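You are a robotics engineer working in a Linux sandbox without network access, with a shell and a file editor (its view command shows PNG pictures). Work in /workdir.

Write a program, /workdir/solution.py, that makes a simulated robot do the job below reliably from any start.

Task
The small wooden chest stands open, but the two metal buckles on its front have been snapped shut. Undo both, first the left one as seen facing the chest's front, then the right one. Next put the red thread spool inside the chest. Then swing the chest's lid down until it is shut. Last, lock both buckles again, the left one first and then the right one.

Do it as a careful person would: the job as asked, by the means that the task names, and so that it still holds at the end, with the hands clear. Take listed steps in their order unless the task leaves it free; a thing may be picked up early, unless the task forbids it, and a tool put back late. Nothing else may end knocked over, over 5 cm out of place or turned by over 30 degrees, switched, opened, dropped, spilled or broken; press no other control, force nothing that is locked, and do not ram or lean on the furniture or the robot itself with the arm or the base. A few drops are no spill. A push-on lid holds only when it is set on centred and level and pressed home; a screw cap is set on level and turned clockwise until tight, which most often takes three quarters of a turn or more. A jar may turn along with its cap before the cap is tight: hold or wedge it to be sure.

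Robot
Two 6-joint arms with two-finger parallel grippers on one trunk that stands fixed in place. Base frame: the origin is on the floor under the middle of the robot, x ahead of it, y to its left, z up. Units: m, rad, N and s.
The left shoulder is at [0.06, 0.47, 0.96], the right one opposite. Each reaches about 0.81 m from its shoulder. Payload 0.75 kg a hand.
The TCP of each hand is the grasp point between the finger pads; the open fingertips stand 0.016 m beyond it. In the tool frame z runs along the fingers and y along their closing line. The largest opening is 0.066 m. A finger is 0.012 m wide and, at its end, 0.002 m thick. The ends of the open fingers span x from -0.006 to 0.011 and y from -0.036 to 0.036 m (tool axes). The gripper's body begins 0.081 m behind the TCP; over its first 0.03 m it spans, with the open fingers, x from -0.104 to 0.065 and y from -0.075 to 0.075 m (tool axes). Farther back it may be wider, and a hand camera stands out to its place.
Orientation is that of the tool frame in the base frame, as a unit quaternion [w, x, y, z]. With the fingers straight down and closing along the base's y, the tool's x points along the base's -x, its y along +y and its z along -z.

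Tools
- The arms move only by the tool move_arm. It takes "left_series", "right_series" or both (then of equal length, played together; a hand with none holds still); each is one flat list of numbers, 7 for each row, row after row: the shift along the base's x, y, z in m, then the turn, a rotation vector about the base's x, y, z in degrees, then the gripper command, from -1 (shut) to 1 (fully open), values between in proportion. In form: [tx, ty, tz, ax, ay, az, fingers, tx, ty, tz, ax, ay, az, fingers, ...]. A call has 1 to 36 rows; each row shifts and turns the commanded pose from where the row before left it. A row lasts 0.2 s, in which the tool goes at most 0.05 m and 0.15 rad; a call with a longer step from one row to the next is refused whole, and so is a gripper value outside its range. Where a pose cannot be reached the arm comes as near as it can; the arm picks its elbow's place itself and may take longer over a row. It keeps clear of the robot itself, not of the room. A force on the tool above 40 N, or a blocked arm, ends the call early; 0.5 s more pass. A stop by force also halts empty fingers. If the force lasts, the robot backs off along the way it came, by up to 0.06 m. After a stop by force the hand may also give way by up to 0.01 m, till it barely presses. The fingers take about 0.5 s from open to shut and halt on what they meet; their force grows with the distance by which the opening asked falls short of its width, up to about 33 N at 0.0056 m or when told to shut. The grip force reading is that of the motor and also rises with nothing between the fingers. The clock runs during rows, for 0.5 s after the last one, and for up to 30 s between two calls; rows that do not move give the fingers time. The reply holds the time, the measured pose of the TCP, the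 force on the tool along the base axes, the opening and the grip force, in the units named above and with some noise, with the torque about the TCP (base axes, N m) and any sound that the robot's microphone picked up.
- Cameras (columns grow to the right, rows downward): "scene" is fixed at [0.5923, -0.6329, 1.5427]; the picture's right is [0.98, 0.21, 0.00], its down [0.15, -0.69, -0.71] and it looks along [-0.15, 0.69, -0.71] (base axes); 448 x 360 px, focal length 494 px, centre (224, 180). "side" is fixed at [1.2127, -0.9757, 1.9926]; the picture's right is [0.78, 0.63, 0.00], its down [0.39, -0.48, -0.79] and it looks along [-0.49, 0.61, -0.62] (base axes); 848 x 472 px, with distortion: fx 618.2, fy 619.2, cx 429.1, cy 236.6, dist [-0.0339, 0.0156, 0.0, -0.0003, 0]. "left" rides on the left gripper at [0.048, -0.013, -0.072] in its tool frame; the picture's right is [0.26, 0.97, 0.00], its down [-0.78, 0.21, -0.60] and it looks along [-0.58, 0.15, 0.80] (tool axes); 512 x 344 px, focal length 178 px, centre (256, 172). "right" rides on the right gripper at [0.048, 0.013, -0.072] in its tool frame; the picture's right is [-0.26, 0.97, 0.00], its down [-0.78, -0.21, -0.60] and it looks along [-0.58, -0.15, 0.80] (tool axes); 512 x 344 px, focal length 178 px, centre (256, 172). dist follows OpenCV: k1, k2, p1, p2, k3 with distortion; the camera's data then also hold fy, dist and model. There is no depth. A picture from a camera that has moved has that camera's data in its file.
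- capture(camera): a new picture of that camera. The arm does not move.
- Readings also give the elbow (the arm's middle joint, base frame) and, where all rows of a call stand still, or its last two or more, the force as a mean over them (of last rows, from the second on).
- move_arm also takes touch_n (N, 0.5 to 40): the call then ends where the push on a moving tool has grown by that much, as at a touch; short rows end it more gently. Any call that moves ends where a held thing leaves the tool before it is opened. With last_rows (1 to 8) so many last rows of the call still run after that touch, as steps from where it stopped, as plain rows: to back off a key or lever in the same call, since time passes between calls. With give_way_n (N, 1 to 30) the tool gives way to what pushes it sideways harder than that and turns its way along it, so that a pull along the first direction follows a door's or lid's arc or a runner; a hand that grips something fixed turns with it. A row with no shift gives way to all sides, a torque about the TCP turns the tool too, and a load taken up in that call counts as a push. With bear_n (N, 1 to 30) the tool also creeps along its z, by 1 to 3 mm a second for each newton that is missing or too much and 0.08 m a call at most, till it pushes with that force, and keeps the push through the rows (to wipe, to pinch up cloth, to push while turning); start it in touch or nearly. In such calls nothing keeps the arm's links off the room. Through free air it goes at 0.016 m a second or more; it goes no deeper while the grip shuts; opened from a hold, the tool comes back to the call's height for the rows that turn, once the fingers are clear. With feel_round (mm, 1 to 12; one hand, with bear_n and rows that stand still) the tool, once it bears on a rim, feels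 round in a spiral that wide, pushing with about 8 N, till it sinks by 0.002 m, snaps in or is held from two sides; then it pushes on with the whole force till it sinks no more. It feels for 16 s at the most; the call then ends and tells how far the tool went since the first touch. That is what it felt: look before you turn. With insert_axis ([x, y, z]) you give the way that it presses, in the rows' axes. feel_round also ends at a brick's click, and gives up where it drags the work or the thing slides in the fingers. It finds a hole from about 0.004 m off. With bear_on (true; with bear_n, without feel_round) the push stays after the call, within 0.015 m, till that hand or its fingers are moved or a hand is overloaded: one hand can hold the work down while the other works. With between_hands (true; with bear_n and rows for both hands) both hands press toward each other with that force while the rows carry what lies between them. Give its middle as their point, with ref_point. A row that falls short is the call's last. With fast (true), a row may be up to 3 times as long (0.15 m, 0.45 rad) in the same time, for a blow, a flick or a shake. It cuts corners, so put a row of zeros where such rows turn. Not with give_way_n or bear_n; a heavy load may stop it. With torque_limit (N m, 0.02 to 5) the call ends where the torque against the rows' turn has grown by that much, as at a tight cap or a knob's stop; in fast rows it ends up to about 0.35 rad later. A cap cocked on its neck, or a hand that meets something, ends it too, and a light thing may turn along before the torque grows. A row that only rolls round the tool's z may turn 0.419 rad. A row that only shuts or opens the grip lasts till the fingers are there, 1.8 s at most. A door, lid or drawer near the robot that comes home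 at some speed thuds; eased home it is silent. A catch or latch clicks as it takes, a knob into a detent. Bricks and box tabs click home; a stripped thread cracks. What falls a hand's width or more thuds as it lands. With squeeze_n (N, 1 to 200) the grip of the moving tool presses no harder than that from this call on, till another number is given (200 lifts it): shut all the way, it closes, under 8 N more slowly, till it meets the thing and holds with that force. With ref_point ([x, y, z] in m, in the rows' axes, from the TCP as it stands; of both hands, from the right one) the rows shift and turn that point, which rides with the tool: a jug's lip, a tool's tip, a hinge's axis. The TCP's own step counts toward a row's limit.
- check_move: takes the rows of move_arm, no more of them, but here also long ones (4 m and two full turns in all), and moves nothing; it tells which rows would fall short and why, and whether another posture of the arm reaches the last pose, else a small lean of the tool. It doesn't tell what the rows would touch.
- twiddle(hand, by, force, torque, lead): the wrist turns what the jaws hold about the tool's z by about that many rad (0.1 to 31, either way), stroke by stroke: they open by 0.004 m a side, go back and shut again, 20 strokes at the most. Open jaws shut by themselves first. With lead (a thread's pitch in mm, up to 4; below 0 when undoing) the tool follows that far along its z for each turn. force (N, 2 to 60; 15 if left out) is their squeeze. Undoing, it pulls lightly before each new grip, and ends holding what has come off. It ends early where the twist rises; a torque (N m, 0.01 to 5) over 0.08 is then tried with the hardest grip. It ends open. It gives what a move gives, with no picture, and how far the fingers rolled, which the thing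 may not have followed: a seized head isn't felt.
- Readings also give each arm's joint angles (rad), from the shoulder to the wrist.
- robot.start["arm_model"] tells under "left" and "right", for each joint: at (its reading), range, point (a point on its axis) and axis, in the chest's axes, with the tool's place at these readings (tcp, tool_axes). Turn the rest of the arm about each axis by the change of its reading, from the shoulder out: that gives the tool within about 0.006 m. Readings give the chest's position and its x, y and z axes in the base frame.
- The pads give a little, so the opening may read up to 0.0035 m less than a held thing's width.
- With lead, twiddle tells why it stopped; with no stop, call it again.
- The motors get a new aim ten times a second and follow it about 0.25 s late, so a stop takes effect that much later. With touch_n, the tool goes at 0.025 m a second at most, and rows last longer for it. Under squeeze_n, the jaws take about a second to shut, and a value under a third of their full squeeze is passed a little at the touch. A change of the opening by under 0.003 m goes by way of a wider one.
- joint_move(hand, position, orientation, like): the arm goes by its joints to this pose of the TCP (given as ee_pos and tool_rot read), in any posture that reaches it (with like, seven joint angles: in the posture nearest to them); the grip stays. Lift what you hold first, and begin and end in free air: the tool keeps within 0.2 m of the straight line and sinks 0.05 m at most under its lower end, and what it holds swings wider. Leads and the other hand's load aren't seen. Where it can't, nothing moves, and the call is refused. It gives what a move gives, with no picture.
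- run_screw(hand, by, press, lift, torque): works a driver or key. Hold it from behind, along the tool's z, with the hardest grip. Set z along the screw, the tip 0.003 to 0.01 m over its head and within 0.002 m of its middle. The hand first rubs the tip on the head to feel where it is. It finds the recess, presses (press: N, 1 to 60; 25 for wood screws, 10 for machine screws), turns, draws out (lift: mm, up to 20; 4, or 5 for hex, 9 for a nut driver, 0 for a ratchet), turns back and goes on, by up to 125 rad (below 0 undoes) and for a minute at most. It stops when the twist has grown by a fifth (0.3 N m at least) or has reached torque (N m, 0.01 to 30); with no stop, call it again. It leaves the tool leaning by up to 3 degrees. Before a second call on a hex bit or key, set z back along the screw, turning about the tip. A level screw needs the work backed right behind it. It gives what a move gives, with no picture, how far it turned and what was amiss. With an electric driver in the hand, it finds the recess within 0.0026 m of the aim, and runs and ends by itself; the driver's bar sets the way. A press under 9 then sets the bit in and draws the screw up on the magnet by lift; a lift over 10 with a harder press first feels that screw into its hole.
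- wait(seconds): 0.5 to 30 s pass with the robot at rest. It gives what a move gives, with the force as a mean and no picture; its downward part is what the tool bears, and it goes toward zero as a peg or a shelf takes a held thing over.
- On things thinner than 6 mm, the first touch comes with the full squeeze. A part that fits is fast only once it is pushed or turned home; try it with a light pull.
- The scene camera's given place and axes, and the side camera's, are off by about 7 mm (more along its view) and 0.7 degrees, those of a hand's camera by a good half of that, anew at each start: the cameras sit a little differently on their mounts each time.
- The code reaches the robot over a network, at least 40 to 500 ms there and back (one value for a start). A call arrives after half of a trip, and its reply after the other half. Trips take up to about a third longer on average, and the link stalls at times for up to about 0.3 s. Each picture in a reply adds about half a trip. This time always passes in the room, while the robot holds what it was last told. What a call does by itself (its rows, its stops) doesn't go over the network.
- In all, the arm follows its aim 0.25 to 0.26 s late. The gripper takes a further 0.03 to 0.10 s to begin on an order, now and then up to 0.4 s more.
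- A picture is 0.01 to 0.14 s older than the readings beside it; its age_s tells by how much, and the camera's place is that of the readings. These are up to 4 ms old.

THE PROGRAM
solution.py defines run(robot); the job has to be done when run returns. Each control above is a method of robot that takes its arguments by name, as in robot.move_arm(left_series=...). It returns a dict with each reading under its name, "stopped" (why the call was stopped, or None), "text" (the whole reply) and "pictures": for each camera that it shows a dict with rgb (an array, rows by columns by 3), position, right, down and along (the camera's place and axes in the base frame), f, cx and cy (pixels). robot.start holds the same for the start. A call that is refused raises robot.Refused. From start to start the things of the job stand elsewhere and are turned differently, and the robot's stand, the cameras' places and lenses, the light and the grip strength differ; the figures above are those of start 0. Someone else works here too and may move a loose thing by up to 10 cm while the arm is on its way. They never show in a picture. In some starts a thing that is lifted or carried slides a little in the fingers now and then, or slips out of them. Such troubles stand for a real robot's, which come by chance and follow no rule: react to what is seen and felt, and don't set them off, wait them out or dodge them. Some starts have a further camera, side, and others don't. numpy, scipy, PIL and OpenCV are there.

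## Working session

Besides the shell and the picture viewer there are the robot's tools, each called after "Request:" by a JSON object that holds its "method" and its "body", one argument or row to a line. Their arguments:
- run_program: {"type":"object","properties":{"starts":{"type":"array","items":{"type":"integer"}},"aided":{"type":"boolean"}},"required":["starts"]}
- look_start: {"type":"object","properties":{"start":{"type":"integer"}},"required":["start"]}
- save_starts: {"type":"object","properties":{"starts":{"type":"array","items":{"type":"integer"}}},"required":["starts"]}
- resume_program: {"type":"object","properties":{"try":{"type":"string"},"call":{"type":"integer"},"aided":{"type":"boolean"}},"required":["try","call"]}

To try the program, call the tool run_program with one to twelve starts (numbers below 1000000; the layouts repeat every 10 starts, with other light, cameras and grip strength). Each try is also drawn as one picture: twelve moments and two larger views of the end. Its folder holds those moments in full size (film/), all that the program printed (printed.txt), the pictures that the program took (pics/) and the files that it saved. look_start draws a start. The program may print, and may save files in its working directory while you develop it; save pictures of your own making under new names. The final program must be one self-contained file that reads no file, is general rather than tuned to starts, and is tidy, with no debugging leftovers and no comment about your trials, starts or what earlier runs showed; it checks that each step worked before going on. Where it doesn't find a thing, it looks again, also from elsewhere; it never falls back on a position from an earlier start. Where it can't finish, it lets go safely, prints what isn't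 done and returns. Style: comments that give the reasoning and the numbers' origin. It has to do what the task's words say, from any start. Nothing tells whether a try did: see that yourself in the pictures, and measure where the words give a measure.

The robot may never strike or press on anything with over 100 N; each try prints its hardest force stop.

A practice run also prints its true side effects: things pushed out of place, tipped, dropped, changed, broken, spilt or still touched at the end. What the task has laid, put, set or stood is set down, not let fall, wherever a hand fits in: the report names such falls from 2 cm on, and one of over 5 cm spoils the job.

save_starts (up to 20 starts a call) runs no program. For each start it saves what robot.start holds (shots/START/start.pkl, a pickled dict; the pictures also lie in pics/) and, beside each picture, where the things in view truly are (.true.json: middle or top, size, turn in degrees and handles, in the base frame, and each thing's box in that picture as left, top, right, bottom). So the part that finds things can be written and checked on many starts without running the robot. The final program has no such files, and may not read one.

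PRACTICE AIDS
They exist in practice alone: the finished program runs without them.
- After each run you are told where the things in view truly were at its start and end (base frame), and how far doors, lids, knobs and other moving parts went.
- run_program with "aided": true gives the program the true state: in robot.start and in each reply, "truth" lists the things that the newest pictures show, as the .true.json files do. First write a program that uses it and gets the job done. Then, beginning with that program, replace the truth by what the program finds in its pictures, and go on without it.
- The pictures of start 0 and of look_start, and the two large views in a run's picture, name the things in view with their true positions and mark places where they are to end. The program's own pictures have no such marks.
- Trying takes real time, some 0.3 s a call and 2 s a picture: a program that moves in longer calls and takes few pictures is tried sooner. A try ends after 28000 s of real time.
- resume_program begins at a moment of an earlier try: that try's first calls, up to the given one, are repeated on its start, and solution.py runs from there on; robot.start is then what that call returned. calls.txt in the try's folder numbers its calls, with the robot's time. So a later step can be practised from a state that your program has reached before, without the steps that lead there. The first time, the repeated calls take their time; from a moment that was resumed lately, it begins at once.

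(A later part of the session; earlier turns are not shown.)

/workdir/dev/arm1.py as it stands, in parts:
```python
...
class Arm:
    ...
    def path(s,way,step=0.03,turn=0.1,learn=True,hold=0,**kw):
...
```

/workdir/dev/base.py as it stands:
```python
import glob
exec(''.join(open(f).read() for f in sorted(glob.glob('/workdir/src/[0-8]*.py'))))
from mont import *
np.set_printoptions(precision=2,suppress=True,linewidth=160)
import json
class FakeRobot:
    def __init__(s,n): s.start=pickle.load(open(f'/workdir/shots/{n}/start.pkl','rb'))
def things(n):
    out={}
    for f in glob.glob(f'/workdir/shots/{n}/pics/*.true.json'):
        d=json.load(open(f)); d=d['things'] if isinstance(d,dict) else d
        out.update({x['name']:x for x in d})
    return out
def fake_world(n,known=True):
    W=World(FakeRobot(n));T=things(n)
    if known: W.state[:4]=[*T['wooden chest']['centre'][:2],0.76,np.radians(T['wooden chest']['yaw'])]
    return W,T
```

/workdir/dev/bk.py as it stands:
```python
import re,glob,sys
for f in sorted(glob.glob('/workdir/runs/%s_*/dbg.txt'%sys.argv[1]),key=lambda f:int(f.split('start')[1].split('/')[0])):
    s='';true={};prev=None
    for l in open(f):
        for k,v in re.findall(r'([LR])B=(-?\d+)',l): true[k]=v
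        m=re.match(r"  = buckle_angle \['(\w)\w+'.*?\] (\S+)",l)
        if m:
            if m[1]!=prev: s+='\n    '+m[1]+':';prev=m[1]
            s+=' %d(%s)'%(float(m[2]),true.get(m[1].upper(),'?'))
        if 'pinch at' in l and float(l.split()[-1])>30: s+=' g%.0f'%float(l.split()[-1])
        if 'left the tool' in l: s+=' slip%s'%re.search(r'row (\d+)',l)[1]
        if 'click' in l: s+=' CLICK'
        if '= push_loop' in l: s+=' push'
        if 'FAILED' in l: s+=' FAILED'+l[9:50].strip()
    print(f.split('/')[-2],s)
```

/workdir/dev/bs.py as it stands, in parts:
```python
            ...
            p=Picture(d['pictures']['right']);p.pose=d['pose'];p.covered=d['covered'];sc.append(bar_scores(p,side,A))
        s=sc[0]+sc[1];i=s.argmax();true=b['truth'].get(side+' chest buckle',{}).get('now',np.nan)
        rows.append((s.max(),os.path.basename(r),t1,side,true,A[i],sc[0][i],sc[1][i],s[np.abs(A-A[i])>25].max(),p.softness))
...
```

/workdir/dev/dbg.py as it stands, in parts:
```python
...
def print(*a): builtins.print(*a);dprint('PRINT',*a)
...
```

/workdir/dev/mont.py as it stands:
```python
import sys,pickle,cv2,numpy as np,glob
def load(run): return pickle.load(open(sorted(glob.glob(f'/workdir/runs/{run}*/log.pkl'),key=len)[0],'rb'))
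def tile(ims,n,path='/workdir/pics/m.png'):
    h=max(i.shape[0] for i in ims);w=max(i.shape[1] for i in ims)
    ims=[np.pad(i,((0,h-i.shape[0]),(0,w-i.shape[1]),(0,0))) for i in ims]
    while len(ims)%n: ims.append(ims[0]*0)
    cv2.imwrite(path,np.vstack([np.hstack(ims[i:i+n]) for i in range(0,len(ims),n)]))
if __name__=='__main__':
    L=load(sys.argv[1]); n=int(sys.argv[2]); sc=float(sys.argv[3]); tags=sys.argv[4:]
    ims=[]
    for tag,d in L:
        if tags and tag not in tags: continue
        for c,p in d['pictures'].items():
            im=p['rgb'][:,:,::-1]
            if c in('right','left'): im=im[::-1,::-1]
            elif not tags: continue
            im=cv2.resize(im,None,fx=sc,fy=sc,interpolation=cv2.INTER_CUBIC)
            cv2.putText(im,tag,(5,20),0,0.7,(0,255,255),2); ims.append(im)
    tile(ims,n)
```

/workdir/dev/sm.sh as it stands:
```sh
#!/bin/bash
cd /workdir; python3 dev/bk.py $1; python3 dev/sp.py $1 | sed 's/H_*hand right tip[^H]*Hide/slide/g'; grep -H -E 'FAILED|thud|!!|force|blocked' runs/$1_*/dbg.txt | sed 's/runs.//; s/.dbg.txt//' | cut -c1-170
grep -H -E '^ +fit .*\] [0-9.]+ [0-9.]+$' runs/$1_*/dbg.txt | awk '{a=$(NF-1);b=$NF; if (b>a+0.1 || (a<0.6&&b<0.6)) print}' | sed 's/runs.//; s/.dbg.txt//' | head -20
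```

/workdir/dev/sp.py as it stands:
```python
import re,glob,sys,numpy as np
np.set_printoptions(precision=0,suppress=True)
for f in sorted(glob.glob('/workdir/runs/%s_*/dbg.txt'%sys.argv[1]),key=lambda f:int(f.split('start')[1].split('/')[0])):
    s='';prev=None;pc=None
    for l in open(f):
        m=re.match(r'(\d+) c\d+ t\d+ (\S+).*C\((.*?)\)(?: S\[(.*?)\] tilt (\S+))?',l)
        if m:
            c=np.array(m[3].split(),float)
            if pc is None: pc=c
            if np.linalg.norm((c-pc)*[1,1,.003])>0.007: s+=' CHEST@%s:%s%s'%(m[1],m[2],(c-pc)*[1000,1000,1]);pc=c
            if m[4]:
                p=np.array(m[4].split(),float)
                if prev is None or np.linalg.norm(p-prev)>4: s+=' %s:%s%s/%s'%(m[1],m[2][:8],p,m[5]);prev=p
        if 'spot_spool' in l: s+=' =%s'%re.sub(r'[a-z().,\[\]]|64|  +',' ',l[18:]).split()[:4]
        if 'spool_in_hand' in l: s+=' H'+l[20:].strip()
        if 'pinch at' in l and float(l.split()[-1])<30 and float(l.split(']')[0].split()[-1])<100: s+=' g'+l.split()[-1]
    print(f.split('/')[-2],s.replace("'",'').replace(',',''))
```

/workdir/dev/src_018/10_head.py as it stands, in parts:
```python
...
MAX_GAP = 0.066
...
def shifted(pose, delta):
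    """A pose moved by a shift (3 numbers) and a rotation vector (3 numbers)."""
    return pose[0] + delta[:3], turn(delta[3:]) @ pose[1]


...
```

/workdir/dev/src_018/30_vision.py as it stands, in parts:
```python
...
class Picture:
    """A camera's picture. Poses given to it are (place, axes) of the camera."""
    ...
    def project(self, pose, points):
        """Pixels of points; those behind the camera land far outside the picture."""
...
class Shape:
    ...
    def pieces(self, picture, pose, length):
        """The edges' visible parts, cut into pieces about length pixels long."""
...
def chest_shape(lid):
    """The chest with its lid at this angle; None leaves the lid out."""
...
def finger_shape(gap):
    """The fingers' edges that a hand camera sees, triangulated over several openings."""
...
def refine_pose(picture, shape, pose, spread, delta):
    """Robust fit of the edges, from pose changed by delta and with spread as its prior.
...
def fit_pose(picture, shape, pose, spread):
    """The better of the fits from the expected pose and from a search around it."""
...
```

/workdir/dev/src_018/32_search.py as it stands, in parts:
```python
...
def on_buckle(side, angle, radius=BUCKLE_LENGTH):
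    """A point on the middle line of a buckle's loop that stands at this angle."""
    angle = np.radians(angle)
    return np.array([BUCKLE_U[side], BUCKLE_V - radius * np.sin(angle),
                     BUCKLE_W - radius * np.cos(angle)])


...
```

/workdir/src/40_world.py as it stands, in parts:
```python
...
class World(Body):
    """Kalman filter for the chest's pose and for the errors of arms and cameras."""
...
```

```bash
cd /workdir && for s in 33 38; do echo == $s; sed 's/| L=95//; s/LLS.*C(/C(/; s/S\[.*//; s/| dq.*F /F /; s/  */ /g' runs/020_start$s/dbg.txt | sed -n 1,48p | cut -c1-130; done; python3 dev/bk.py 020
```

```text
== 33
0 c2 t1 search scene LB=170 C(0.532 0.081 -44) 
 fit 0.79 [-316.7 203.3 -746.6]
1 c4 t10 check_chest right tip [ -51.2 -190.9 216.3] gap 66.2 LB=170 C(0.532 0.081 -44) 
 fit 0.83 [ 2.7 5.5 -14.7]
 > c5 swing_buckle r to [-166.5 -190. 230. ] miss [ 0.8 -0.2 1.7] F [ -5 -19 -4] gap 66.2
2 c6 t12 swing_buckle right tip [-165.7 -190.2 231.7] gap 66.2 LB=170 C(0.532 0.081 -44) 
 fit 0.82 [ 1.2 -0.1 0.5]
 > c7 buckle_angle r to [-166.5 -138. 130. ] miss [ 0.4 -1.4 -1.7] F [-1 3 5] gap 66.2
3 c8 t14 buckle_angle right tip [-166.1 -139.4 128.3] gap 66.2 LB=170 C(0.532 0.081 -44) 
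 fit 0.78 [1.5 5.4 0.8]
 > c9 buckle_angle r to [-166.5 -138. 75. ] miss [ 1.3 -0.4 -0.7] F [0 4 5] gap 66.2
4 c10 t16 buckle_angle right tip [-165.2 -138.4 74.3] gap 66.2 LB=170 C(0.532 0.081 -44) 
 fit 0.83 [-0.2 0. -0. ]
 = buckle_angle ['left'] 167.0
 > c11 line_up r to [-166.5 -110.1 83.3] miss [ 0.8 -0.7 -0.4] F [ -6 -17 2] gap 49.9
5 c12 t18 line_up right tip [-165.7 -110.8 82.9] gap 49.9 LB=170 C(0.532 0.081 -44) 
 fit 0.83 [-0.6 0.4 0.5]
 > c13 line_up r to [-166.5 -95.1 78.3] miss [ 0.2 0.2 -0.3] F [ -7 -19 2] gap 49.9
 pinch at [-165.1 -93.6 77.6] gap 0.0
 = pull_loop ['left', 167.0, 100.0] None
 > c16 swing_buckle r to [-165.1 -113.6 82.4] miss [ 0.2 -0.9 -1.2] F [ 7 18 -5] gap 49.9
 > c17 buckle_angle r to [-166.5 -138. 130. ] miss [ 0.3 -0.4 -0.5] F [ 5 17 -5] gap 66.1
6 c18 t27 buckle_angle right tip [-166.2 -138.4 129.5] gap 66.1 LB=170 C(0.532 0.081 -44) 
 fit 0.79 [ 0.5 -0.7 -0.3]
 > c19 buckle_angle r to [-166.5 -138. 75. ] miss [-1.4 -1.2 -2.1] F [0 1 5] gap 66.1
7 c20 t29 buckle_angle right tip [-167.9 -139.2 72.9] gap 66.1 LB=170 C(0.532 0.081 -44) 
 fit 0.85 [-0.1 -0.3 -0.2]
 = buckle_angle ['left'] 168.0
 > c21 line_up r to [-166.5 -109.8 83.3] miss [-0.9 0.2 -0. ] F [ -6 -16 2] gap 50.0
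8 c22 t30 line_up right tip [-167.4 -109.6 83.3] gap 50.0 LB=170 C(0.532 0.081 -44) 
 fit 0.83 [-0.1 0.7 0.7]
 > c23 line_up r to [-166.5 -94.8 78.3] miss [-1.2 -0.3 -0.3] F [ -6 -18 3] gap 50.0
 pinch at [-166.2 -93.3 78.4] gap 0.0
 = pull_loop ['left', 168.0, 100.0] None
 > c26 swing_buckle r to [-166.7 -113.2 83.3] miss [ 0.1 1.2 -1.1] F [ 7 19 -5] gap 49.8
 > c27 buckle_angle r to [-166.5 -138. 130. ] miss [ 0.7 -0. -0.4] F [ 6 17 -5] gap 65.5
9 c28 t40 buckle_angle right tip [-165.8 -138. 129.6] gap 65.5 LB=170 C(0.532 0.081 -44) 
 fit 0.80 [ 0.4 -0.8 -0.1]
 > c29 buckle_angle r to [-166.5 -138. 75. ] miss [ 0.4 -1.4 -1.9] F [2 4 5] gap 65.5
10 c30 t41 buckle_angle right tip [-166.1 -139.4 73.1] gap 65.5 LB=170 C(0.532 0.081 -44) 
 fit 0.87 [ 0.2 -0.3 -0.4]
 = buckle_angle ['left'] 169.0
 > c31 line_up r to [-166.5 -109.4 83.4] miss [-0.4 -0.8 -0.4] F [ -6 -16 3] gap 49.6
11 c32 t43 line_up right tip [-166.9 -110.2 83. ] gap 49.6 LB=170 C(0.532 0.081 -44) 
 fit 0.84 [-0.1 0.7 0.3]
 > c33 line_up r to [-166.5 -94.4 78.4] miss [-0.9 0.1 -0.6] F [ -6 -18 2] gap 49.6
 pinch at [-166.1 -93.2 77.8] gap 0.1
 = pull_loop ['left', 169.0, 100.0] None
== 38
0 c2 t2 search scene LB=170 C(0.495 0.042 -45) 
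 fit 0.70 [ -94. 354.4 -747.1]
1 c4 t11 check_chest right tip [ -48.8 -190.7 229. ] gap 66.0 LB=170 C(0.495 0.042 -45) 
 fit 0.77 [-6.7 -2.2 1.4]
 > c5 swing_buckle r to [-166.5 -190. 230. ] miss [-0.1 -1.2 -0.2] F [ -5 -19 -6] gap 66.0
2 c6 t14 swing_buckle right tip [-166.6 -191.2 229.8] gap 66.0 LB=170 C(0.495 0.042 -45) 
 fit 0.77 [-0.1 -0.6 2.9]
 > c7 buckle_angle r to [-166.5 -138. 130. ] miss [-0.1 -1.2 -0.8] F [0 5 5] gap 66.0
3 c8 t16 buckle_angle right tip [-166.6 -139.2 129.2] gap 66.0 LB=170 C(0.495 0.042 -45) 
 fit 0.74 [-6.2 8.9 -2.3] 0.54 0.74
 > c9 buckle_angle r to [-166.5 -138. 75. ] miss [ 0.1 -1.3 0.8] F [0 5 5] gap 66.0
4 c10 t18 buckle_angle right tip [-166.4 -139.3 75.8] gap 66.0 LB=170 C(0.495 0.042 -45) 
 fit 0.79 [-1.2 -1. -1.4]
 = buckle_angle ['left'] 174.0
 > c11 line_up r to [-166.5 -107.7 83.7] miss [ 1.4 -0.9 -0.2] F [ -6 -17 3] gap 50.0
5 c12 t20 line_up right tip [-165.1 -108.6 83.4] gap 50.0 LB=170 C(0.495 0.042 -45) 
 fit 0.78 [0.2 0.8 0.1]
 > c13 line_up r to [-166.5 -92.7 78.7] miss [ 0.5 -1. -1.4] F [ -6 -19 3] gap 50.0
 pinch at [-165.1 -92.1 76.5] gap 0.0
 = pull_loop ['left', 174.0, 100.0] None
 > c16 swing_buckle r to [-165.6 -112.2 81.6] miss [-0.9 0.6 0.1] F [ 7 19 -6] gap 49.9
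 > c17 buckle_angle r to [-166.5 -138. 130. ] miss [-1.1 0.5 2.1] F [ 5 18 -7] gap 65.7
6 c18 t31 buckle_angle right tip [-167.6 -137.5 132.1] gap 65.7 LB=170 C(0.495 0.043 -45) 
 fit 0.65 [ 2.2 -1.4 -2. ] 0.65 0.67
 > c19 buckle_angle r to [-166.5 -138. 75. ] miss [ 0. -1.6 -0.6] F [1 5 4] gap 65.7
7 c20 t34 buckle_angle right tip [-166.5 -139.6 74.4] gap 65.7 LB=170 C(0.495 0.043 -45) 
 fit 0.80 [-1.4 -0.5 1.4]
 = buckle_angle ['left'] 174.0
 > c21 line_up r to [-166.5 -107.7 83.7] miss [ 0.3 -0.9 0.6] F [ -4 -17 2] gap 49.6
8 c22 t35 line_up right tip [-166.2 -108.6 84.2] gap 49.6 LB=170 C(0.495 0.043 -45) 
 fit 0.79 [-0.1 0.5 0.1]
 > c23 line_up r to [-166.5 -92.7 78.7] miss [ 0.5 0.6 -0.7] F [ -6 -19 3] gap 49.6
 pinch at [-168.5 -92. 78. ] gap 36.3
 ! 25 move_arm pull_loop t 41.5 ['stopped in row 5 (right hand): the held thing left the tool; the commanded pose is now the measu
 > c25 pull_loop r to [-166.5 -110.3 62.2] miss [ 0. 7.7 14.3] F [ -5 -14 0] gap 26.5
 = pull_loop ['left', 174.0, 100.0] None
 > c27 swing_buckle r to [-165.7 -122.4 81.6] miss [-2.6 5.7 15.9] F [ 6 19 -6] gap 49.8
 > c28 buckle_angle r to [-166.5 -138. 130. ] miss [-2.8 5.1 16.7] F [ 5 17 -5] gap 65.6
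9 c30 t47 buckle_angle right tip [-167.1 -138.6 139.9] gap 65.6 LB=153 C(0.495 0.042 -45) 
 fit 0.71 [ 0.7 0.6 -2.4] 0.71 0.71
 > c31 buckle_angle r to [-166.5 -138. 75. ] miss [-0.4 -1.2 -0.9] F [2 4 6] gap 65.6
10 c32 t50 buckle_angle right tip [-166.9 -139.2 74.1] gap 65.6 LB=153 C(0.495 0.042 -45) 
 fit 0.77 [-0.9 0.6 2.2]
 = buckle_angle ['left'] 155.0
 > c33 line_up r to [-166.5 -114.1 81.9] miss [-0.5 -0.6 -0.4] F [ -4 -18 2] gap 49.9
11 c34 t51 line_up right tip [-167. -114.7 81.5] gap 49.9 LB=153 C(0.495 0.042 -45) 
 fit 0.79 [-0.2 -0.3 -1. ]
 > c35 line_up r to [-166.5 -99.1 76.9] miss [-0.4 -0.3 -0.7] F [ -5 -20 2] gap 49.9
020_start30 
    l: 168(170) g37 94(96) push 1(1)
    r: 170(170) g38 107(107) push 2(1)
    l: 4(1) g37 slip10 95(97) CLICK push 165(170)
    r: 6(1) g38 126(128) CLICK push 164(170)
020_start31 
    l: 169(170) g37 107(108) push 3(2)
    r: 171(170) g37 109(109) push 2(1)
    l: 7(2) g37 113(116) CLICK push 163(170)
    r: 4(1) g37 slip7 26(23) g37 slip6 30(26) g38 112(115) CLICK push 163(170)
020_start32 
    l: 168(170) g38 102(104) push 2(0)
    r: 171(170) g36 98(99) push 3(2)
    l: 3(0) g37 111(114) CLICK push 164(170)
    r: 4(2) g37 slip8 26(22) g37 103(105) CLICK push 164(170)
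020_start33 
    l: 167(170) 168(170) 169(170) 169(170) 169(170) 169(170) 169(170) 169(170) 169(170) FAILEDthe left buckle doesn't go all the way [ 169(170) 169(170) 169(170) 169(170) 169(170) 169(170) 169(170) 169(170) 169(170) FAILEDthe left buckle doesn't go all the way [ 169(170) 169(170) 169(170) 169(170) 169(170) 169(170) 169(170) 169(170) 169(170) FAILEDthe left buckle doesn't go all the way [ 169(170) 169(170) 169(170) 169(170) 169(170) 169(170) 169(170) 169(170) 169(170) FAILEDthe left buckle doesn't go all the way [ 169(170) 169(170) 169(170) 169(170) 169(170) 169(170) 169(170) 170(170) 169(170) FAILEDthe left buckle doesn't go all the way [
020_start34 
    l: 169(170) g37 97(99) push 3(3)
    r: 171(170) g38 slip4 150(150) g37 103(102) push 3(3)
    l: 6(3) g37 119(121) CLICK push 165(170)
    r: 5(3) g38 slip8 24(23) g38 119(121) CLICK push 164(170)
020_start35 
    l: 168(170) g37 96(96) push 1(0)
    r: 169(170) g37 103(103) push 1(1)
    l: 2(0) g37 slip8 5(2) g38 122(123) CLICK push 165(170)
    r: 2(1) g37 119(120) CLICK push 165(170)
020_start36 
    l: 168(170) g37 95(97) push 2(3)
    r: 168(170) g37 105(105) push 4(4)
    l: 4(2) g38 120(122) CLICK push 165(170)
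    r: 6(4) g38 121(122) CLICK push 166(170)
020_start37 
    l: 168(170) g37 96(98) push 3(2)
    r: 166(170) g37 99(101) push 9(7)
    l: 5(2) g37 slip8 12(8) g38 116(119) CLICK push 164(170)
    r: 11(7) g37 116(118) CLICK push 164(170)
020_start38 
    l: 174(170) 174(170) g36 slip5 155(153) 158(158) 156(158) 156(158) 156(158) CLICK 166(170) 166(170) FAILEDthe left buckle doesn't go all the way [ 168(170) 167(170) 167(170) 167(170) 167(170) 167(170) 167(170) 167(170) 166(170) FAILEDthe left buckle doesn't go all the way [ 167(170) 166(170) 167(170) 166(170) 167(170) 166(170) 167(170) 166(170) 166(170) FAILEDthe left buckle doesn't go all the way [ 167(170) 167(170) 167(170) 167(170) 167(170) 167(170) 167(170) 167(170) 166(170) FAILEDthe left buckle doesn't go all the way [ 167(170) 167(170) 167(170) 166(170) 167(170) 167(170) 166(170) 166(170) 167(170) FAILEDthe left buckle doesn't go all the way [
020_start39 
    l: 168(170) g38 108(109) push 3(1)
    r: 168(170) g37 106(108) push 7(4)
    l: 3(1) g38 117(120) CLICK push 164(170) FAILEDthe right buckle can't be made out ['run
    r: 6(4) g37 slip7 26(21) g38 118(120) CLICK push 164(170)
020_start43 
    l: 168(170) g37 93(93) push 3(2)
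    r: 169(170) g37 100(102) push 3(2)
    l: 6(2) g37 116(119) CLICK push 164(170)
    r: 6(2) g37 slip8 28(22) g38 115(118) CLICK push 164(170)
020_start48 
    l: 169(170) g37 101(103) push 4(2)
    r: 171(170) g37 100(100) push 1(0)
    l: 8(2) g37 110(114) CLICK push 162(170)
    r: 2(0) g37 120(122) CLICK push 165(170)
```

```bash
cd /workdir/dev && export OMP_NUM_THREADS=1 && cat > ov2.py <<'E'
# crops around a buckle with the modelled loop and fingers: ov2.py ncols scale run:tag ...
from base import *
import sys
n=int(sys.argv[1]);sc=float(sys.argv[2]);ims=[];C={}
for a in sys.argv[3:]:
    r,tag=a.split(':');L=C.setdefault(r,dict(load(r)));d=L[tag];c=list(d['pictures'])[0];p=Picture(d['pictures'][c]);p.covered=d['covered']
    side='left' if d['tip']['right'][0][0]<0 else 'right'
    ang=d['truth'][side+' chest buckle']['now'] if side+' chest buckle' in d['truth'] else 170
    im=cv2.resize(np.clip(255*(p.rgb[:,:,::-1]/255.)**0.7,0,255).astype(np.uint8),None,fx=sc,fy=sc,interpolation=cv2.INTER_CUBIC)
    def dot(pose,P,col):
        for x in (p.project(pose,P)+0.5)*sc-0.5: cv2.circle(im,tuple(np.round(x).astype(int).tolist()),1,col,-1)
    for a_,b_,_ in chest_shape(d['lid']).pieces(p,d['pose'],6): dot(d['pose'],[(a_+b_)/2],(0,255,0))
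    dot(d['pose'],[on_buckle(side,ang)+[x,0,0] for x in np.linspace(-.017,.017,9)]+[on_buckle(side,ang,r_)+[x,0,0] for x in(-.018,.018) for r_ in np.linspace(0,.02,5)],(0,0,255))
    for e in finger_shape(d['gap'][c]).edges: dot(d['mounts'][c],e[0]+np.linspace(0,1,14)[:,None]*(e[1]-e[0]),(255,255,0))
    m=(p.project(d['pose'],[on_buckle(side,170,0.015)])[0]*sc).astype(int)
    im=cv2.getRectSubPix(im,(int(190*sc),int(130*sc)),tuple(map(float,m)))[::-1,::-1].copy()
    cv2.putText(im,a,(5,20),0,0.6,(0,255,255),2);ims.append(im)
tile(ims,n)
E
python3 ov2.py 2 3.6 020_start33:5 020_start38:5 020_start43:5 020_start48:5
```

```text
(no output)
```

View /workdir/pics/m.png

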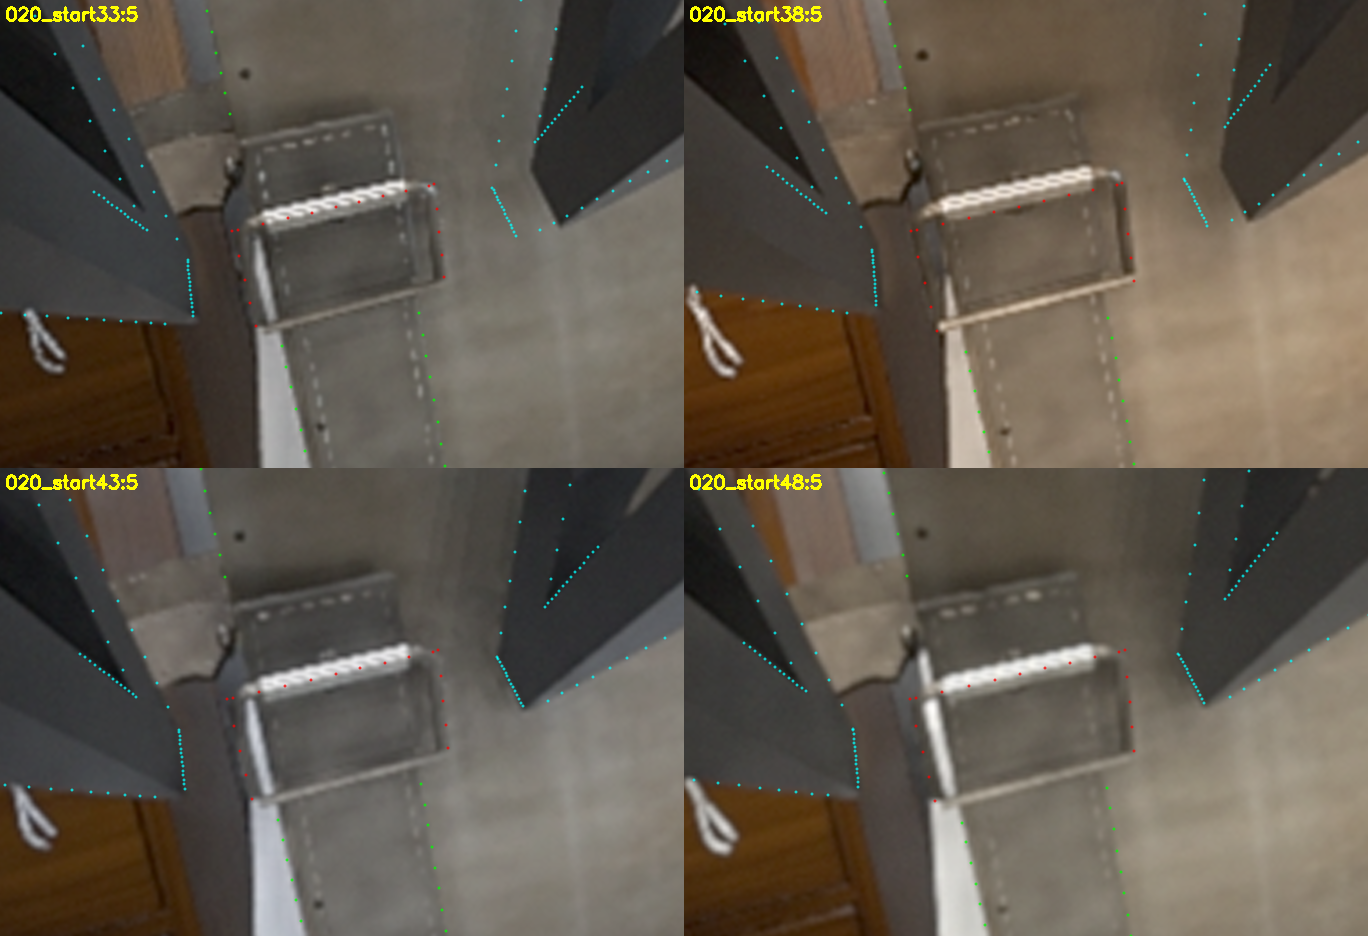

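```bash
cd /workdir/dev && export OMP_NUM_THREADS=1 && cat > c1.py <<'E'
# finger calibration over logged runs
from base import *
import sys,os
from PIL import Image
def first_pictures(run,hand):
    j=json.load(open(f'/workdir/runs/{run}/pics/000_{hand}.json'));j['rgb']=np.array(Image.open(f'/workdir/runs/{run}/pics/000_{hand}.png').convert('RGB'))
    L=load(run);ps=[j]+[d['pictures'][hand] for t,d in L if hand in d['pictures'] and d['gap'][hand]>MAX_GAP-0.001][:5]
    return ps,L
GIVEN={h:World(FakeRobot(0)).given_mounts[h] for h in('left','right')}
def mean_of(ps):
    m=Picture(ps[0]);m.smooth=np.mean([cv2.GaussianBlur(p['rgb'].astype(np.float32),(0,0),0.6) for p in ps],0);return m
RUNS=sorted(os.path.basename(r) for r in glob.glob('/workdir/runs/01[89]_*')+glob.glob('/workdir/runs/02*_*'))
if __name__=='__main__':
  for run in RUNS:
    for hand in ('right',):
        ps,L=first_pictures(run,hand);m=mean_of(ps);g=GIVEN[hand];out=''
        d,_,f=fit_pose(m,finger_shape(MAX_GAP),g,np.eye(6)*0.004**2);out+=' %.2f %s'%(f,np.round(d*1000,1))
        rng=np.random.default_rng(1);S=np.eye(6)*0.004**2
        best=max((refine_pose(m,finger_shape(MAX_GAP),g,S,np.r_[rng.normal(size=3)*0.004,0,0,0]) for i in range(40)),key=lambda x:x[2])
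        print(run,out,'| multi %.2f %s'%(best[2],np.round(best[0]*1000,1)) if np.abs(best[0]-d)[:3].max()>4e-4 else '')
E
cat mont.py | head -20; python3 c1.py
```

```text
import sys,pickle,cv2,numpy as np,glob
def load(run): return pickle.load(open(sorted(glob.glob(f'/workdir/runs/{run}*/log.pkl'),key=len)[0],'rb'))
def tile(ims,n,path='/workdir/pics/m.png'):
    h=max(i.shape[0] for i in ims);w=max(i.shape[1] for i in ims)
    ims=[np.pad(i,((0,h-i.shape[0]),(0,w-i.shape[1]),(0,0))) for i in ims]
    while len(ims)%n: ims.append(ims[0]*0)
    cv2.imwrite(path,np.vstack([np.hstack(ims[i:i+n]) for i in range(0,len(ims),n)]))
if __name__=='__main__':
    L=load(sys.argv[1]); n=int(sys.argv[2]); sc=float(sys.argv[3]); tags=sys.argv[4:]
    ims=[]
    for tag,d in L:
        if tags and tag not in tags: continue
        for c,p in d['pictures'].items():
            im=p['rgb'][:,:,::-1]
            if c in('right','left'): im=im[::-1,::-1]
            elif not tags: continue
            im=cv2.resize(im,None,fx=sc,fy=sc,interpolation=cv2.INTER_CUBIC)
            cv2.putText(im,tag,(5,20),0,0.7,(0,255,255),2); ims.append(im)
    tile(ims,n)
018_start20  0.88 [ 2.2  1.6 -6.3  2.  -0.4 -2.4] 
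018_start21  0.80 [ 0.2 -4.9  2.8 -4.8  1.8  2.1] 
018_start22  0.79 [ 0.1  1.4 -3.3  1.9  0.5 -0.4] 
018_start23  0.80 [-1.8 -4.3 -3.8  0.9  0.6  0.1] 
018_start24  0.84 [ 0.6 -3.   0.5 -1.2  4.  -0.5] 
018_start25  0.87 [ 4.1 -4.5 -7.9  0.5  0.2 -0.3] 
018_start26  0.89 [-5.  -2.2  2.9 -0.2 -0.9 -1.9] 
018_start27  0.82 [-6.4 -0.8  8.4  1.6 -0.3 -5.2] | multi 0.56 [-2.1 -3.  -1.3 -0.3  0.3 -0.6]
018_start28  0.88 [ 1.  -3.4 -2.2  1.  -0.3 -0.6] 
018_start29  0.84 [-5.  -0.2  4.1 -0.1 -2.6 -0.1] 
019_start0  0.88 [-0.7  0.4 -2.  -1.9  0.1  2.7] 
019_start1  0.82 [ 3.2 -1.   2.5 -0.3  0.2  2.5] 
019_start2  0.87 [ 1.5  0.7  1.   1.9  0.2 -0.1] 
019_start3  0.87 [-0.9 -0.4 -2.2 -3.6 -2.9  3.4] 
019_start4  0.82 [-4.1 -5.   7.5  4.3 -3.1  3.1] 
019_start5  0.81 [ 1.2 -3.7  5.  -1.6  3.6  0.8] 
019_start6  0.84 [-0.3 -2.7 -0.1  0.4 -2.8  5.6] 
019_start7  0.77 [-3.2  0.4  7.6 -4.9  1.6  4.6] 
019_start8  0.89 [-5.5  0.8  1.   0.1  1.7  8.6] 
019_start9  0.80 [-7.4 -0.1  6.9  0.5 -3.   0.8] | multi 0.58 [-3.3 -2.7 -3.9 -1.3 -0.8  1.1]
020_start30  0.85 [ 2.1 -1.7 -6.5  0.8 -0.2 -0.9] 
020_start31  0.84 [-3.3 -3.   5.5  2.3 -2.8  0.2] | multi 0.59 [ 0.9 -5.6 -4.3 -0.  -1.  -0.5]
020_start32  0.80 [ 0.5  0.3  1.   1.1  1.1 -0.7] 
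020_start33  0.54 [-3.2 -3.5 -1.2  0.6  2.2 -0.4] 
020_start34  0.86 [ 2.8 -4.9 -0.4  6.2 -2.5 -3. ] 
020_start35  0.86 [-6.3 -4.6  5.4  2.6  0.   1.2] | multi 0.58 [-2.4 -7.5 -4.3 -0.1  0.6  0.7]
020_start36  0.84 [-5.4 -4.   5.2 -0.7 -0.6 -4.5] | multi 0.59 [-3.4 -0.1 -2.1  0.5 -0.5  7.9]
020_start37  0.80 [-2.8 -1.8  3.1  0.4  4.2  0.6] 
020_start38  0.57 [ 0.6 -5.3  3.1 -2.   1.4 -0.3] 
020_start39  0.76 [-0.8  3.2  2.  -3.6  1.5 -3. ] 
020_start43  0.81 [-4.6 -2.4  3.4  6.1 -1.1 -2.3] 
020_start48  0.84 [-3.  -3.9  6.5 -1.1  3.6  0.9] 
```

```bash
cd /workdir/dev && export OMP_NUM_THREADS=1 && cat > c2.py <<'E'
from c1 import *
import itertools,time
from multiprocessing import Pool
def corners(m,g):
    S=np.eye(6)*0.004**2;fits=[]
    for c in itertools.product((-.005,.005),repeat=3):
        d0=np.r_[c,0,0,0];d,_,f=fit_pose(m,finger_shape(MAX_GAP),shifted(g,d0),S);fits.append((f,d0+d))
    return sorted(fits,key=lambda x:-x[0])
def job(a):
    run,hand,k=a;ps,L=first_pictures(run,hand);m=mean_of(ps[:k]);t=time.time();F=corners(m,GIVEN[hand]);f,d=F[0]
    other=[x[0] for x in F if np.abs(x[1]-d)[:3].max()>0.002]
    return f,d,8-len(other),max(other,default=0),time.time()-t
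if __name__=='__main__':
    P=Pool(2)
    for run in RUNS:
        r=P.map(job,[(run,'right',6),(run,'right',1),(run,'right',3),(run,'left',3),(run,'left',1)])
        print(run[-7:],np.round(r[0][1][:3]*1000,1),' | '.join('%.2f n%d o%.2f d%.1f'%(x[0],x[2],x[3],np.abs(x[1]-r[0 if i<3 else 3][1])[:3].max()*1000) for i,x in enumerate(r)),'%.1fs'%r[0][4])
E
python3 c2.py
```

```text
start20 [ 2.3  1.6 -6.3] 0.88 n8 o0.00 d0.0 | 0.87 n8 o0.00 d0.2 | 0.87 n8 o0.00 d0.1 | 0.82 n6 o0.61 d0.0 | 0.75 n2 o0.61 d0.1 0.4s
start21 [ 0.2 -4.9  2.8] 0.80 n5 o0.58 d0.0 | 0.84 n8 o0.00 d0.3 | 0.82 n5 o0.58 d0.0 | 0.83 n7 o0.59 d0.0 | 0.76 n6 o0.53 d0.2 0.7s
start22 [ 0.1  1.4 -3.2] 0.79 n8 o0.00 d0.0 | 0.86 n8 o0.00 d0.1 | 0.82 n8 o0.00 d0.2 | 0.87 n8 o0.00 d0.0 | 0.77 n5 o0.66 d0.2 0.8s
start23 [-1.8 -4.3 -3.7] 0.80 n8 o0.00 d0.0 | 0.79 n8 o0.00 d0.1 | 0.83 n8 o0.00 d0.2 | 0.84 n7 o0.64 d0.0 | 0.78 n7 o0.65 d0.4 0.8s
start24 [ 0.6 -3.   0.4] 0.84 n8 o0.00 d0.0 | 0.61 n3 o0.49 d0.1 | 0.82 n8 o0.00 d0.1 | 0.84 n6 o0.66 d0.0 | 0.73 n4 o0.62 d0.1 0.7s
start25 [ 4.1 -4.6 -8. ] 0.87 n8 o0.00 d0.0 | 0.83 n8 o0.00 d0.1 | 0.87 n8 o0.00 d0.0 | 0.86 n7 o0.67 d0.0 | 0.77 n4 o0.66 d0.1 0.6s
start26 [-5.  -2.2  2.9] 0.89 n8 o0.00 d0.0 | 0.87 n8 o0.00 d0.1 | 0.88 n8 o0.00 d0.0 | 0.88 n5 o0.60 d0.0 | 0.64 n4 o0.60 d4.4 0.6s
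start27 [-6.4 -0.8  8.5] 0.82 n2 o0.57 d0.0 | 0.78 n3 o0.57 d0.1 | 0.82 n2 o0.58 d0.0 | 0.90 n8 o0.00 d0.0 | 0.76 n8 o0.00 d0.2 0.6s
start28 [ 1.1 -3.4 -2.1] 0.88 n8 o0.00 d0.0 | 0.85 n8 o0.00 d0.1 | 0.89 n8 o0.00 d0.0 | 0.93 n8 o0.00 d0.0 | 0.82 n7 o0.67 d0.1 0.6s
start29 [-5.  -0.2  4.1] 0.84 n6 o0.57 d0.0 | 0.73 n5 o0.44 d0.1 | 0.83 n5 o0.57 d0.0 | 0.86 n8 o0.00 d0.0 | 0.74 n7 o0.57 d0.2 0.7s
_start0 [-0.8  0.4 -2.1] 0.88 n8 o0.00 d0.0 | 0.78 n8 o0.00 d0.0 | 0.87 n8 o0.00 d0.1 | 0.67 n1 o0.55 d0.0 | 0.67 n1 o0.55 d0.0 0.8s
_start1 [ 3.2 -0.9  2.6] 0.82 n6 o0.63 d0.0 | 0.77 n4 o0.56 d0.0 | 0.82 n6 o0.63 d0.1 | 0.74 n7 o0.62 d0.0 | 0.74 n7 o0.62 d0.0 0.7s
_start2 [1.5 0.7 1. ] 0.87 n7 o0.63 d0.0 | 0.88 n8 o0.00 d0.1 | 0.87 n8 o0.00 d0.0 | 0.84 n6 o0.59 d0.0 | 0.74 n5 o0.55 d0.2 0.7s
_start3 [-0.9 -0.4 -2.1] 0.87 n8 o0.00 d0.0 | 0.87 n8 o0.00 d0.1 | 0.85 n8 o0.00 d0.1 | 0.78 n4 o0.65 d0.0 | 0.78 n4 o0.65 d0.0 0.8s
_start4 [-4.1 -5.   7.5] 0.82 n4 o0.59 d0.0 | 0.81 n4 o0.57 d0.2 | 0.83 n3 o0.60 d0.0 | 0.77 n7 o0.55 d0.0 | 0.77 n7 o0.55 d0.0 0.8s
_start5 [ 1.2 -3.7  5. ] 0.81 n5 o0.60 d0.0 | 0.78 n6 o0.52 d0.2 | 0.81 n5 o0.61 d0.1 | 0.77 n6 o0.60 d0.0 | 0.75 n6 o0.60 d0.1 0.8s
_start6 [-0.3 -2.7 -0.1] 0.84 n7 o0.61 d0.0 | 0.75 n8 o0.00 d0.2 | 0.82 n7 o0.59 d0.0 | 0.84 n4 o0.70 d0.0 | 0.68 n7 o0.62 d6.6 0.8s
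_start7 [-3.2  0.4  7.6] 0.77 n3 o0.56 d0.0 | 0.80 n4 o0.55 d0.0 | 0.79 n3 o0.57 d0.0 | 0.86 n7 o0.65 d0.0 | 0.82 n7 o0.62 d0.1 0.8s
_start8 [-5.5  0.8  1.1] 0.89 n7 o0.64 d0.0 | 0.76 n3 o0.58 d0.1 | 0.82 n7 o0.64 d0.1 | 0.75 n7 o0.52 d0.0 | 0.75 n7 o0.52 d0.0 0.7s
_start9 [-7.4 -0.1  7. ] 0.80 n3 o0.57 d0.0 | 0.82 n3 o0.53 d0.1 | 0.79 n3 o0.57 d0.0 | 0.85 n7 o0.67 d0.0 | 0.75 n5 o0.63 d0.1 1.0s
start30 [ 2.1 -1.7 -6.6] 0.85 n8 o0.00 d0.0 | 0.76 n8 o0.00 d0.1 | 0.84 n8 o0.00 d0.0 | 0.83 n8 o0.00 d0.0 | 0.73 n6 o0.60 d0.1 0.6s
start31 [-3.3 -3.   5.5] 0.84 n5 o0.57 d0.0 | 0.76 n6 o0.55 d0.1 | 0.81 n6 o0.56 d0.0 | 0.87 n7 o0.68 d0.0 | 0.75 n6 o0.67 d0.2 0.6s
start32 [0.5 0.3 1. ] 0.80 n6 o0.59 d0.0 | 0.76 n6 o0.53 d0.2 | 0.80 n6 o0.57 d0.1 | 0.85 n7 o0.69 d0.0 | 0.74 n3 o0.67 d0.1 0.6s
start33 [-7.4 -0.7  9.2] 0.75 n2 o0.54 d0.0 | 0.86 n2 o0.56 d0.1 | 0.78 n2 o0.55 d0.0 | 0.83 n8 o0.00 d0.0 | 0.83 n8 o0.00 d0.0 0.8s
start34 [ 2.8 -4.9 -0.3] 0.86 n8 o0.00 d0.0 | 0.84 n8 o0.00 d0.1 | 0.87 n8 o0.00 d0.1 | 0.92 n6 o0.64 d0.0 | 0.82 n4 o0.65 d0.1 0.7s
start35 [-6.3 -4.6  5.4] 0.86 n5 o0.57 d0.0 | 0.83 n4 o0.53 d0.2 | 0.86 n5 o0.58 d0.0 | 0.89 n8 o0.00 d0.0 | 0.79 n6 o0.61 d0.1 0.8s
start36 [-5.4 -4.   5.2] 0.84 n7 o0.59 d0.0 | 0.83 n5 o0.60 d0.1 | 0.83 n5 o0.58 d0.1 | 0.87 n8 o0.00 d0.0 | 0.77 n3 o0.64 d0.1 0.8s
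start37 [-2.9 -1.8  3. ] 0.80 n7 o0.57 d0.0 | 0.81 n6 o0.54 d0.1 | 0.80 n6 o0.58 d0.1 | 0.82 n8 o0.00 d0.0 | 0.77 n7 o0.62 d0.2 0.6s
start38 [-3.7 -2.8 12.2] 0.81 n4 o0.57 d0.0 | 0.75 n3 o0.52 d0.1 | 0.78 n3 o0.56 d0.1 | 0.73 n7 o0.64 d0.0 | 0.73 n7 o0.64 d0.0 0.8s
start39 [-0.7  3.2  1.9] 0.78 n6 o0.57 d0.0 | 0.76 n7 o0.50 d0.2 | 0.78 n6 o0.58 d0.0 | 0.82 n5 o0.64 d0.0 | 0.76 n1 o0.64 d0.0 0.9s
start43 [-4.6 -2.4  3.4] 0.81 n7 o0.58 d0.0 | 0.80 n7 o0.55 d0.1 | 0.83 n6 o0.57 d0.0 | 0.88 n7 o0.66 d0.0 | 0.78 n6 o0.56 d0.2 0.7s
start48 [-3.  -3.9  6.5] 0.84 n4 o0.57 d0.0 | 0.81 n4 o0.55 d0.2 | 0.81 n4 o0.59 d0.0 | 0.89 n8 o0.00 d0.0 | 0.78 n7 o0.67 d0.1 0.7s
```

```bash
cd /workdir && export OMP_NUM_THREADS=1 && grep -B9 -A14 "FAILED" runs/020_start39/dbg.txt | sed 's/| L=0//; s/LLS.*RB/RB/; s/S\[.*//; s/| dq.*F /F /; s/  */ /g' | cut -c1-130; bash dev/sm.sh 020 | grep -v -E "^    [lr]:|^020_start.. $|doesn't go" | cut -c1-200
```

```text
 > c147 swing_buckle r to [ 166.5 -190. 230. ] miss [-0.8 -0.1 -1.6] F [-19 -5 -5] gap 65.7
43 c148 t272 swing_buckle right tip [ 165.7 -190.1 228.4] gap 65.7 | L=-0 LB=170 RB=4 RLS=-7 C(0.566 -0.028 -45) 
 fit 0.75 [ 0.5 -2.7 0.2]
 > c149 buckle_angle r to [ 166.5 -138. 130. ] miss [-2.4 0.5 -1.6] F [4 1 5] gap 65.7
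44 c150 t275 buckle_angle right tip [ 164.1 -137.5 128.4] gap 65.7 | L=-0 LB=170 RB=4 RLS=-7 C(0.566 -0.028 -45) 
 fit 0.75 [-0.4 -1. 0.8]
 > c151 buckle_angle r to [ 166.5 -138. 75. ] miss [-1.3 -0.6 -1.2] F [5 1 6] gap 65.7
45 c152 t277 buckle_angle right tip [ 165.2 -138.6 73.8] gap 65.7 | L=-0 LB=170 RB=4 RLS=-7 C(0.566 -0.028 -45) 
 fit 0.79 [ 0.4 -2.2 -0.8]
 FAILED the right buckle can't be made out ['run', 'persist', 'swing_buckle', 'g', 'buckle_angle']
 > c153 withdraw r to [ 165.4 -167.5 102.9] miss [-2.6 0.6 -0.1] F [16 5 -7] gap 65.7
 > c154 withdraw r to [ 165.4 -167.5 220. ] miss [-1. -1.3 1.6] F [ -2 1 -10] gap 65.7
46 c157 t284 check_chest right tip [ -49. -188.4 212.1] gap 65.7 | L=-0 LB=170 RB=4 RLS=-7 C(0.566 -0.028 -45) 
 fit 0.73 [1.1 1.3 0.7]
 > c158 swing_buckle r to [ 166.5 -190. 230. ] miss [-1.1 -1.9 0.6] F [-19 -5 -5] gap 65.7
47 c159 t287 swing_buckle right tip [ 165.4 -191.9 230.6] gap 65.7 | L=-0 LB=170 RB=4 RLS=-7 C(0.566 -0.028 -45) 
 fit 0.76 [-0.3 -1.3 0.1]
 > c160 buckle_angle r to [ 166.5 -138. 130. ] miss [-0.7 -2.2 0. ] F [4 0 6] gap 65.7
48 c161 t290 buckle_angle right tip [ 165.8 -140.2 130. ] gap 65.7 | L=-0 LB=170 RB=4 RLS=-7 C(0.566 -0.028 -45) 
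 fit 0.65 [-0.3 -0.9 -0.8] 0.65 0.68
 > c162 buckle_angle r to [ 166.5 -138. 75. ] miss [-0.7 -1.6 0.2] F [5 1 5] gap 65.7
49 c163 t292 buckle_angle right tip [ 165.8 -139.6 75.2] gap 65.7 | L=-0 LB=170 RB=4 RLS=-7 C(0.566 -0.028 -45) 
 fit 0.82 [-0.1 -1.3 -1. ]
 = buckle_angle ['right'] 6.0
020_start30  0:search[ -57. -121.   21.]/0 =[913 0 -57 -121] =[906 0 -55 -117] g23.0 22:spool_in[ 85. -31. 186.]/0 slide 0 23:spool_vi[ 87. -32. 133.]/0 =[910 0 93 -22]
020_start31  0:search[  46. -136.   21.]/0 =[896 0 48 -137] =[920 0 45 -134] g23.6 22:spool_in[ 88. -30. 186.]/1 slide 0 23:spool_vi[ 85. -31. 133.]/0 =[861 0 90 -22]
020_start32  0:search[   8. -120.   21.]/0 =[894 0 8 -121] =[904 0 7 -117] g23.6 22:spool_in[ 86. -31. 185.]/0 slide 0 23:spool_vi[ 88. -31. 133.]/0 =[871 0 92 -21]
020_start33  0:search[ -50. -177.   21.]/0 g0.0 g0.0 g0.1 g0.1 g0.0 g0.0 g0.0 g0.0 g0.0 g0.1 g0.1 g0.0 g0.0 g0.3 g0.2 g0.0 g0.0 g0.0 g0.0 g0.2 g0.0 g0.0 g0.0 g0.0 g0.2 g0.0 g0.0 g0.0 g0.4 g0.3 105:buc
020_start34  0:search[ -57. -126.   21.]/0 =[937 0 -54 -125] =[920 0 -51 -122] g23.2 25:spool_in[ 85. -32. 184.]/0 slide 0 26:spool_vi[ 88. -33. 133.]/0 =[869 0 93 -21]
020_start35  0:search[-125. -129.   21.]/0 =[897 0 -126 -133] =[937 0 -124 -128] g23.7 22:spool_in[ 84. -32. 186.]/0 slide 1 23:spool_vi[ 86. -31. 133.]/0 =[856 0 92 -22]
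020_start36  0:search[  56. -122.   21.]/0 =[894 0 57 -124] =[921 0 55 -121] g23.9 22:spool_in[ 85. -28. 187.]/0 slide 0 23:spool_vi[ 85. -30. 133.]/0 =[919 0 90 -22]
020_start37  0:search[ 115. -134.   21.]/0 =[920 0 118 -136] 21:approach[  97. -110.   21.]/0 =[882 0 96 -107] =[908 0 97 -108] g23.2 23:spool_in[ 86. -32. 186.]/0 slide 0 24:spool_vi[ 87. -32. 133.]/
020_start38  0:search[ -34. -129.   21.]/0 g0.0 g0.2 g0.2 g0.0 g0.0 g0.0 g0.0 g0.0 g0.0 g0.0 40:buckle_a[ -30. -131.   21.]/0 g0.0 g0.1 g0.0 g0.0 g0.0 g0.1 g0.0 g0.1 g0.0 g0.0 g0.2 g0.0 g0.0 g0.2 CHES
020_start39  0:search[ -73. -134.   21.]/0 =[806 0 -75 -137] 21:approach[-124. -113.   21.]/0 =[900 0 -125 -110] =[905 0 -123 -112] g23.4 23:spool_in[ 83. -32. 186.]/1 slide 0 24:spool_vi[ 89. -30. 13
020_start43  0:search[ -50. -177.   21.]/0 =[N] =[815 0 -56 -177] =[951 0 -49 -177] g23.7 23:spool_in[ 84. -30. 185.]/1 slide 0 24:spool_vi[ 86. -30. 133.]/0 =[900 0 90 -24]
020_start48  0:search[ -34. -129.   21.]/0 =[845 0 -33 -131] =[915 0 -31 -127] g23.4 22:spool_in[ 87. -32. 184.]/1 slide 0 23:spool_vi[ 87. -32. 133.]/0 =[844 0 92 -22]
020_start34:   ! 118 move_arm lower_lid t 219.7 ['heard: thud']
020_start39:   FAILED the right buckle can't be made out ['run', 'persist', 'swing_buckle', 'g', 'buckle_angle']
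020_start48:   ! 125 move_arm pull_loop t 202.3 ['heard: thud']
020_start31:      fit 0.50 [0. 0. 0.] 0.50 0.53
020_start31:      fit 0.64 [-0.5 -0.9 -0.7] 0.64 0.78
020_start34:      fit 0.59 [0. 0. 0.] 0.59 0.59
020_start38:      fit 0.74 [-6.2  8.9 -2.3] 0.54 0.74
020_start48:      fit 0.63 [-0.9  1.8 -1.7] 0.63 0.76
```

```bash
cd /workdir/dev && export OMP_NUM_THREADS=1 && python3 ov2.py 2 3.2 020_start39:44 020_start39:45 020_start39:48 020_start39:49; cat bs.py | head -30; grep -n -B6 -A8 "thud" ../runs/020_start48/dbg.txt | sed 's/S\[.*//; s/| dq.*F /F /; s/  */ /g' | cut -c1-150
```

```text
from base import *
import sys,os
A=np.arange(-2.0,175);rows=[]
for r in sorted(sum([glob.glob('/workdir/runs/%s_*'%x) for x in sys.argv[1:]],[])):
    L=[(t,d) for t,d in load(os.path.basename(r)) if d['where']=='buckle_angle']
    for (t1,a),(t2,b) in zip(L,L[1:]):
        if not(a['tip']['right'][0][2]>0.11>b['tip']['right'][0][2]) or int(t2)-int(t1)!=1: continue
        side='left' if a['tip']['right'][0][0]<0 else 'right';sc=[]
        for d in (a,b):
            p=Picture(d['pictures']['right']);p.pose=d['pose'];p.covered=d['covered'];sc.append(bar_scores(p,side,A))
        s=sc[0]+sc[1];i=s.argmax();true=b['truth'].get(side+' chest buckle',{}).get('now',np.nan)
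        rows.append((s.max(),os.path.basename(r),t1,side,true,A[i],sc[0][i],sc[1][i],s[np.abs(A-A[i])>25].max(),p.softness))
rows.sort()
for x in rows[:14]: print('%.2f %s %s %s true %.0f est %.0f (%.2f %.2f) next %.2f soft %.2f'%x)
e=np.array([x[5]-x[4] for x in rows]);print(len(rows),np.nanmin(e),np.nanmax(e),np.median([x[0] for x in rows]),'least margin',sorted(round(x[0]-x[8],2) for x in rows)[:8])
164- = buckle_angle ['left'] 8.0
165- > c121 line_up r to [-166.5 -107.8 47.7] miss [ 1. -0.9 -0.8] F [ -4 -15 6] gap 50.4
166-36 c122 t195 line_up right tip [-165.5 -108.7 46.9] gap 50.4 | L=-0 LB=2 LLS=-7 RB=0 RLS=-2 C(0.495 0.042 -45) 
167- fit 0.82 [-0.3 0.7 -0.2]
168- > c123 line_up r to [-166.5 -92.8 42.7] miss [ 0.3 -0.9 -1.2] F [ -6 -16 6] gap 50.4
169- pinch at [-167. -92.8 41.2] gap 37.4
170: ! 125 move_arm pull_loop t 202.3 ['heard: thud']
171- > c125 pull_loop r to [-166.5 -107.7 71.9] miss [-1. -1.6 0.2] F [-3 -2 -8] gap 37.4
172- = pull_loop ['left', 8.0, 118.0] None
173- > c127 swing_buckle r to [-167.7 -128.7 79.3] miss [-0.1 -0.8 2.8] F [ 6 16 -8] gap 50.3
174- > c128 buckle_angle r to [-166.5 -138. 130. ] miss [-0.7 -2.1 4.8] F [-2 -3 -8] gap 66.1
175-37 c129 t205 buckle_angle right tip [-167.2 -140.1 134.8] gap 66.1 | L=-0 LB=114 LLS=-2 RB=0 RLS=-2 C(0.496 0.042 -45) 
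176- fit 0.84 [ 0.8 0.1 -1.1]
177- > c130 buckle_angle r to [-166.5 -138. 75. ] miss [ 0.8 -4. -0.2] F [0 4 5] gap 66.1
178-38 c131 t207 buckle_angle right tip [-165.7 -142. 74.8] gap 66.1 | L=-0 LB=114 LLS=-2 RB=0 RLS=-2 C(0.496 0.042 -45) 
```

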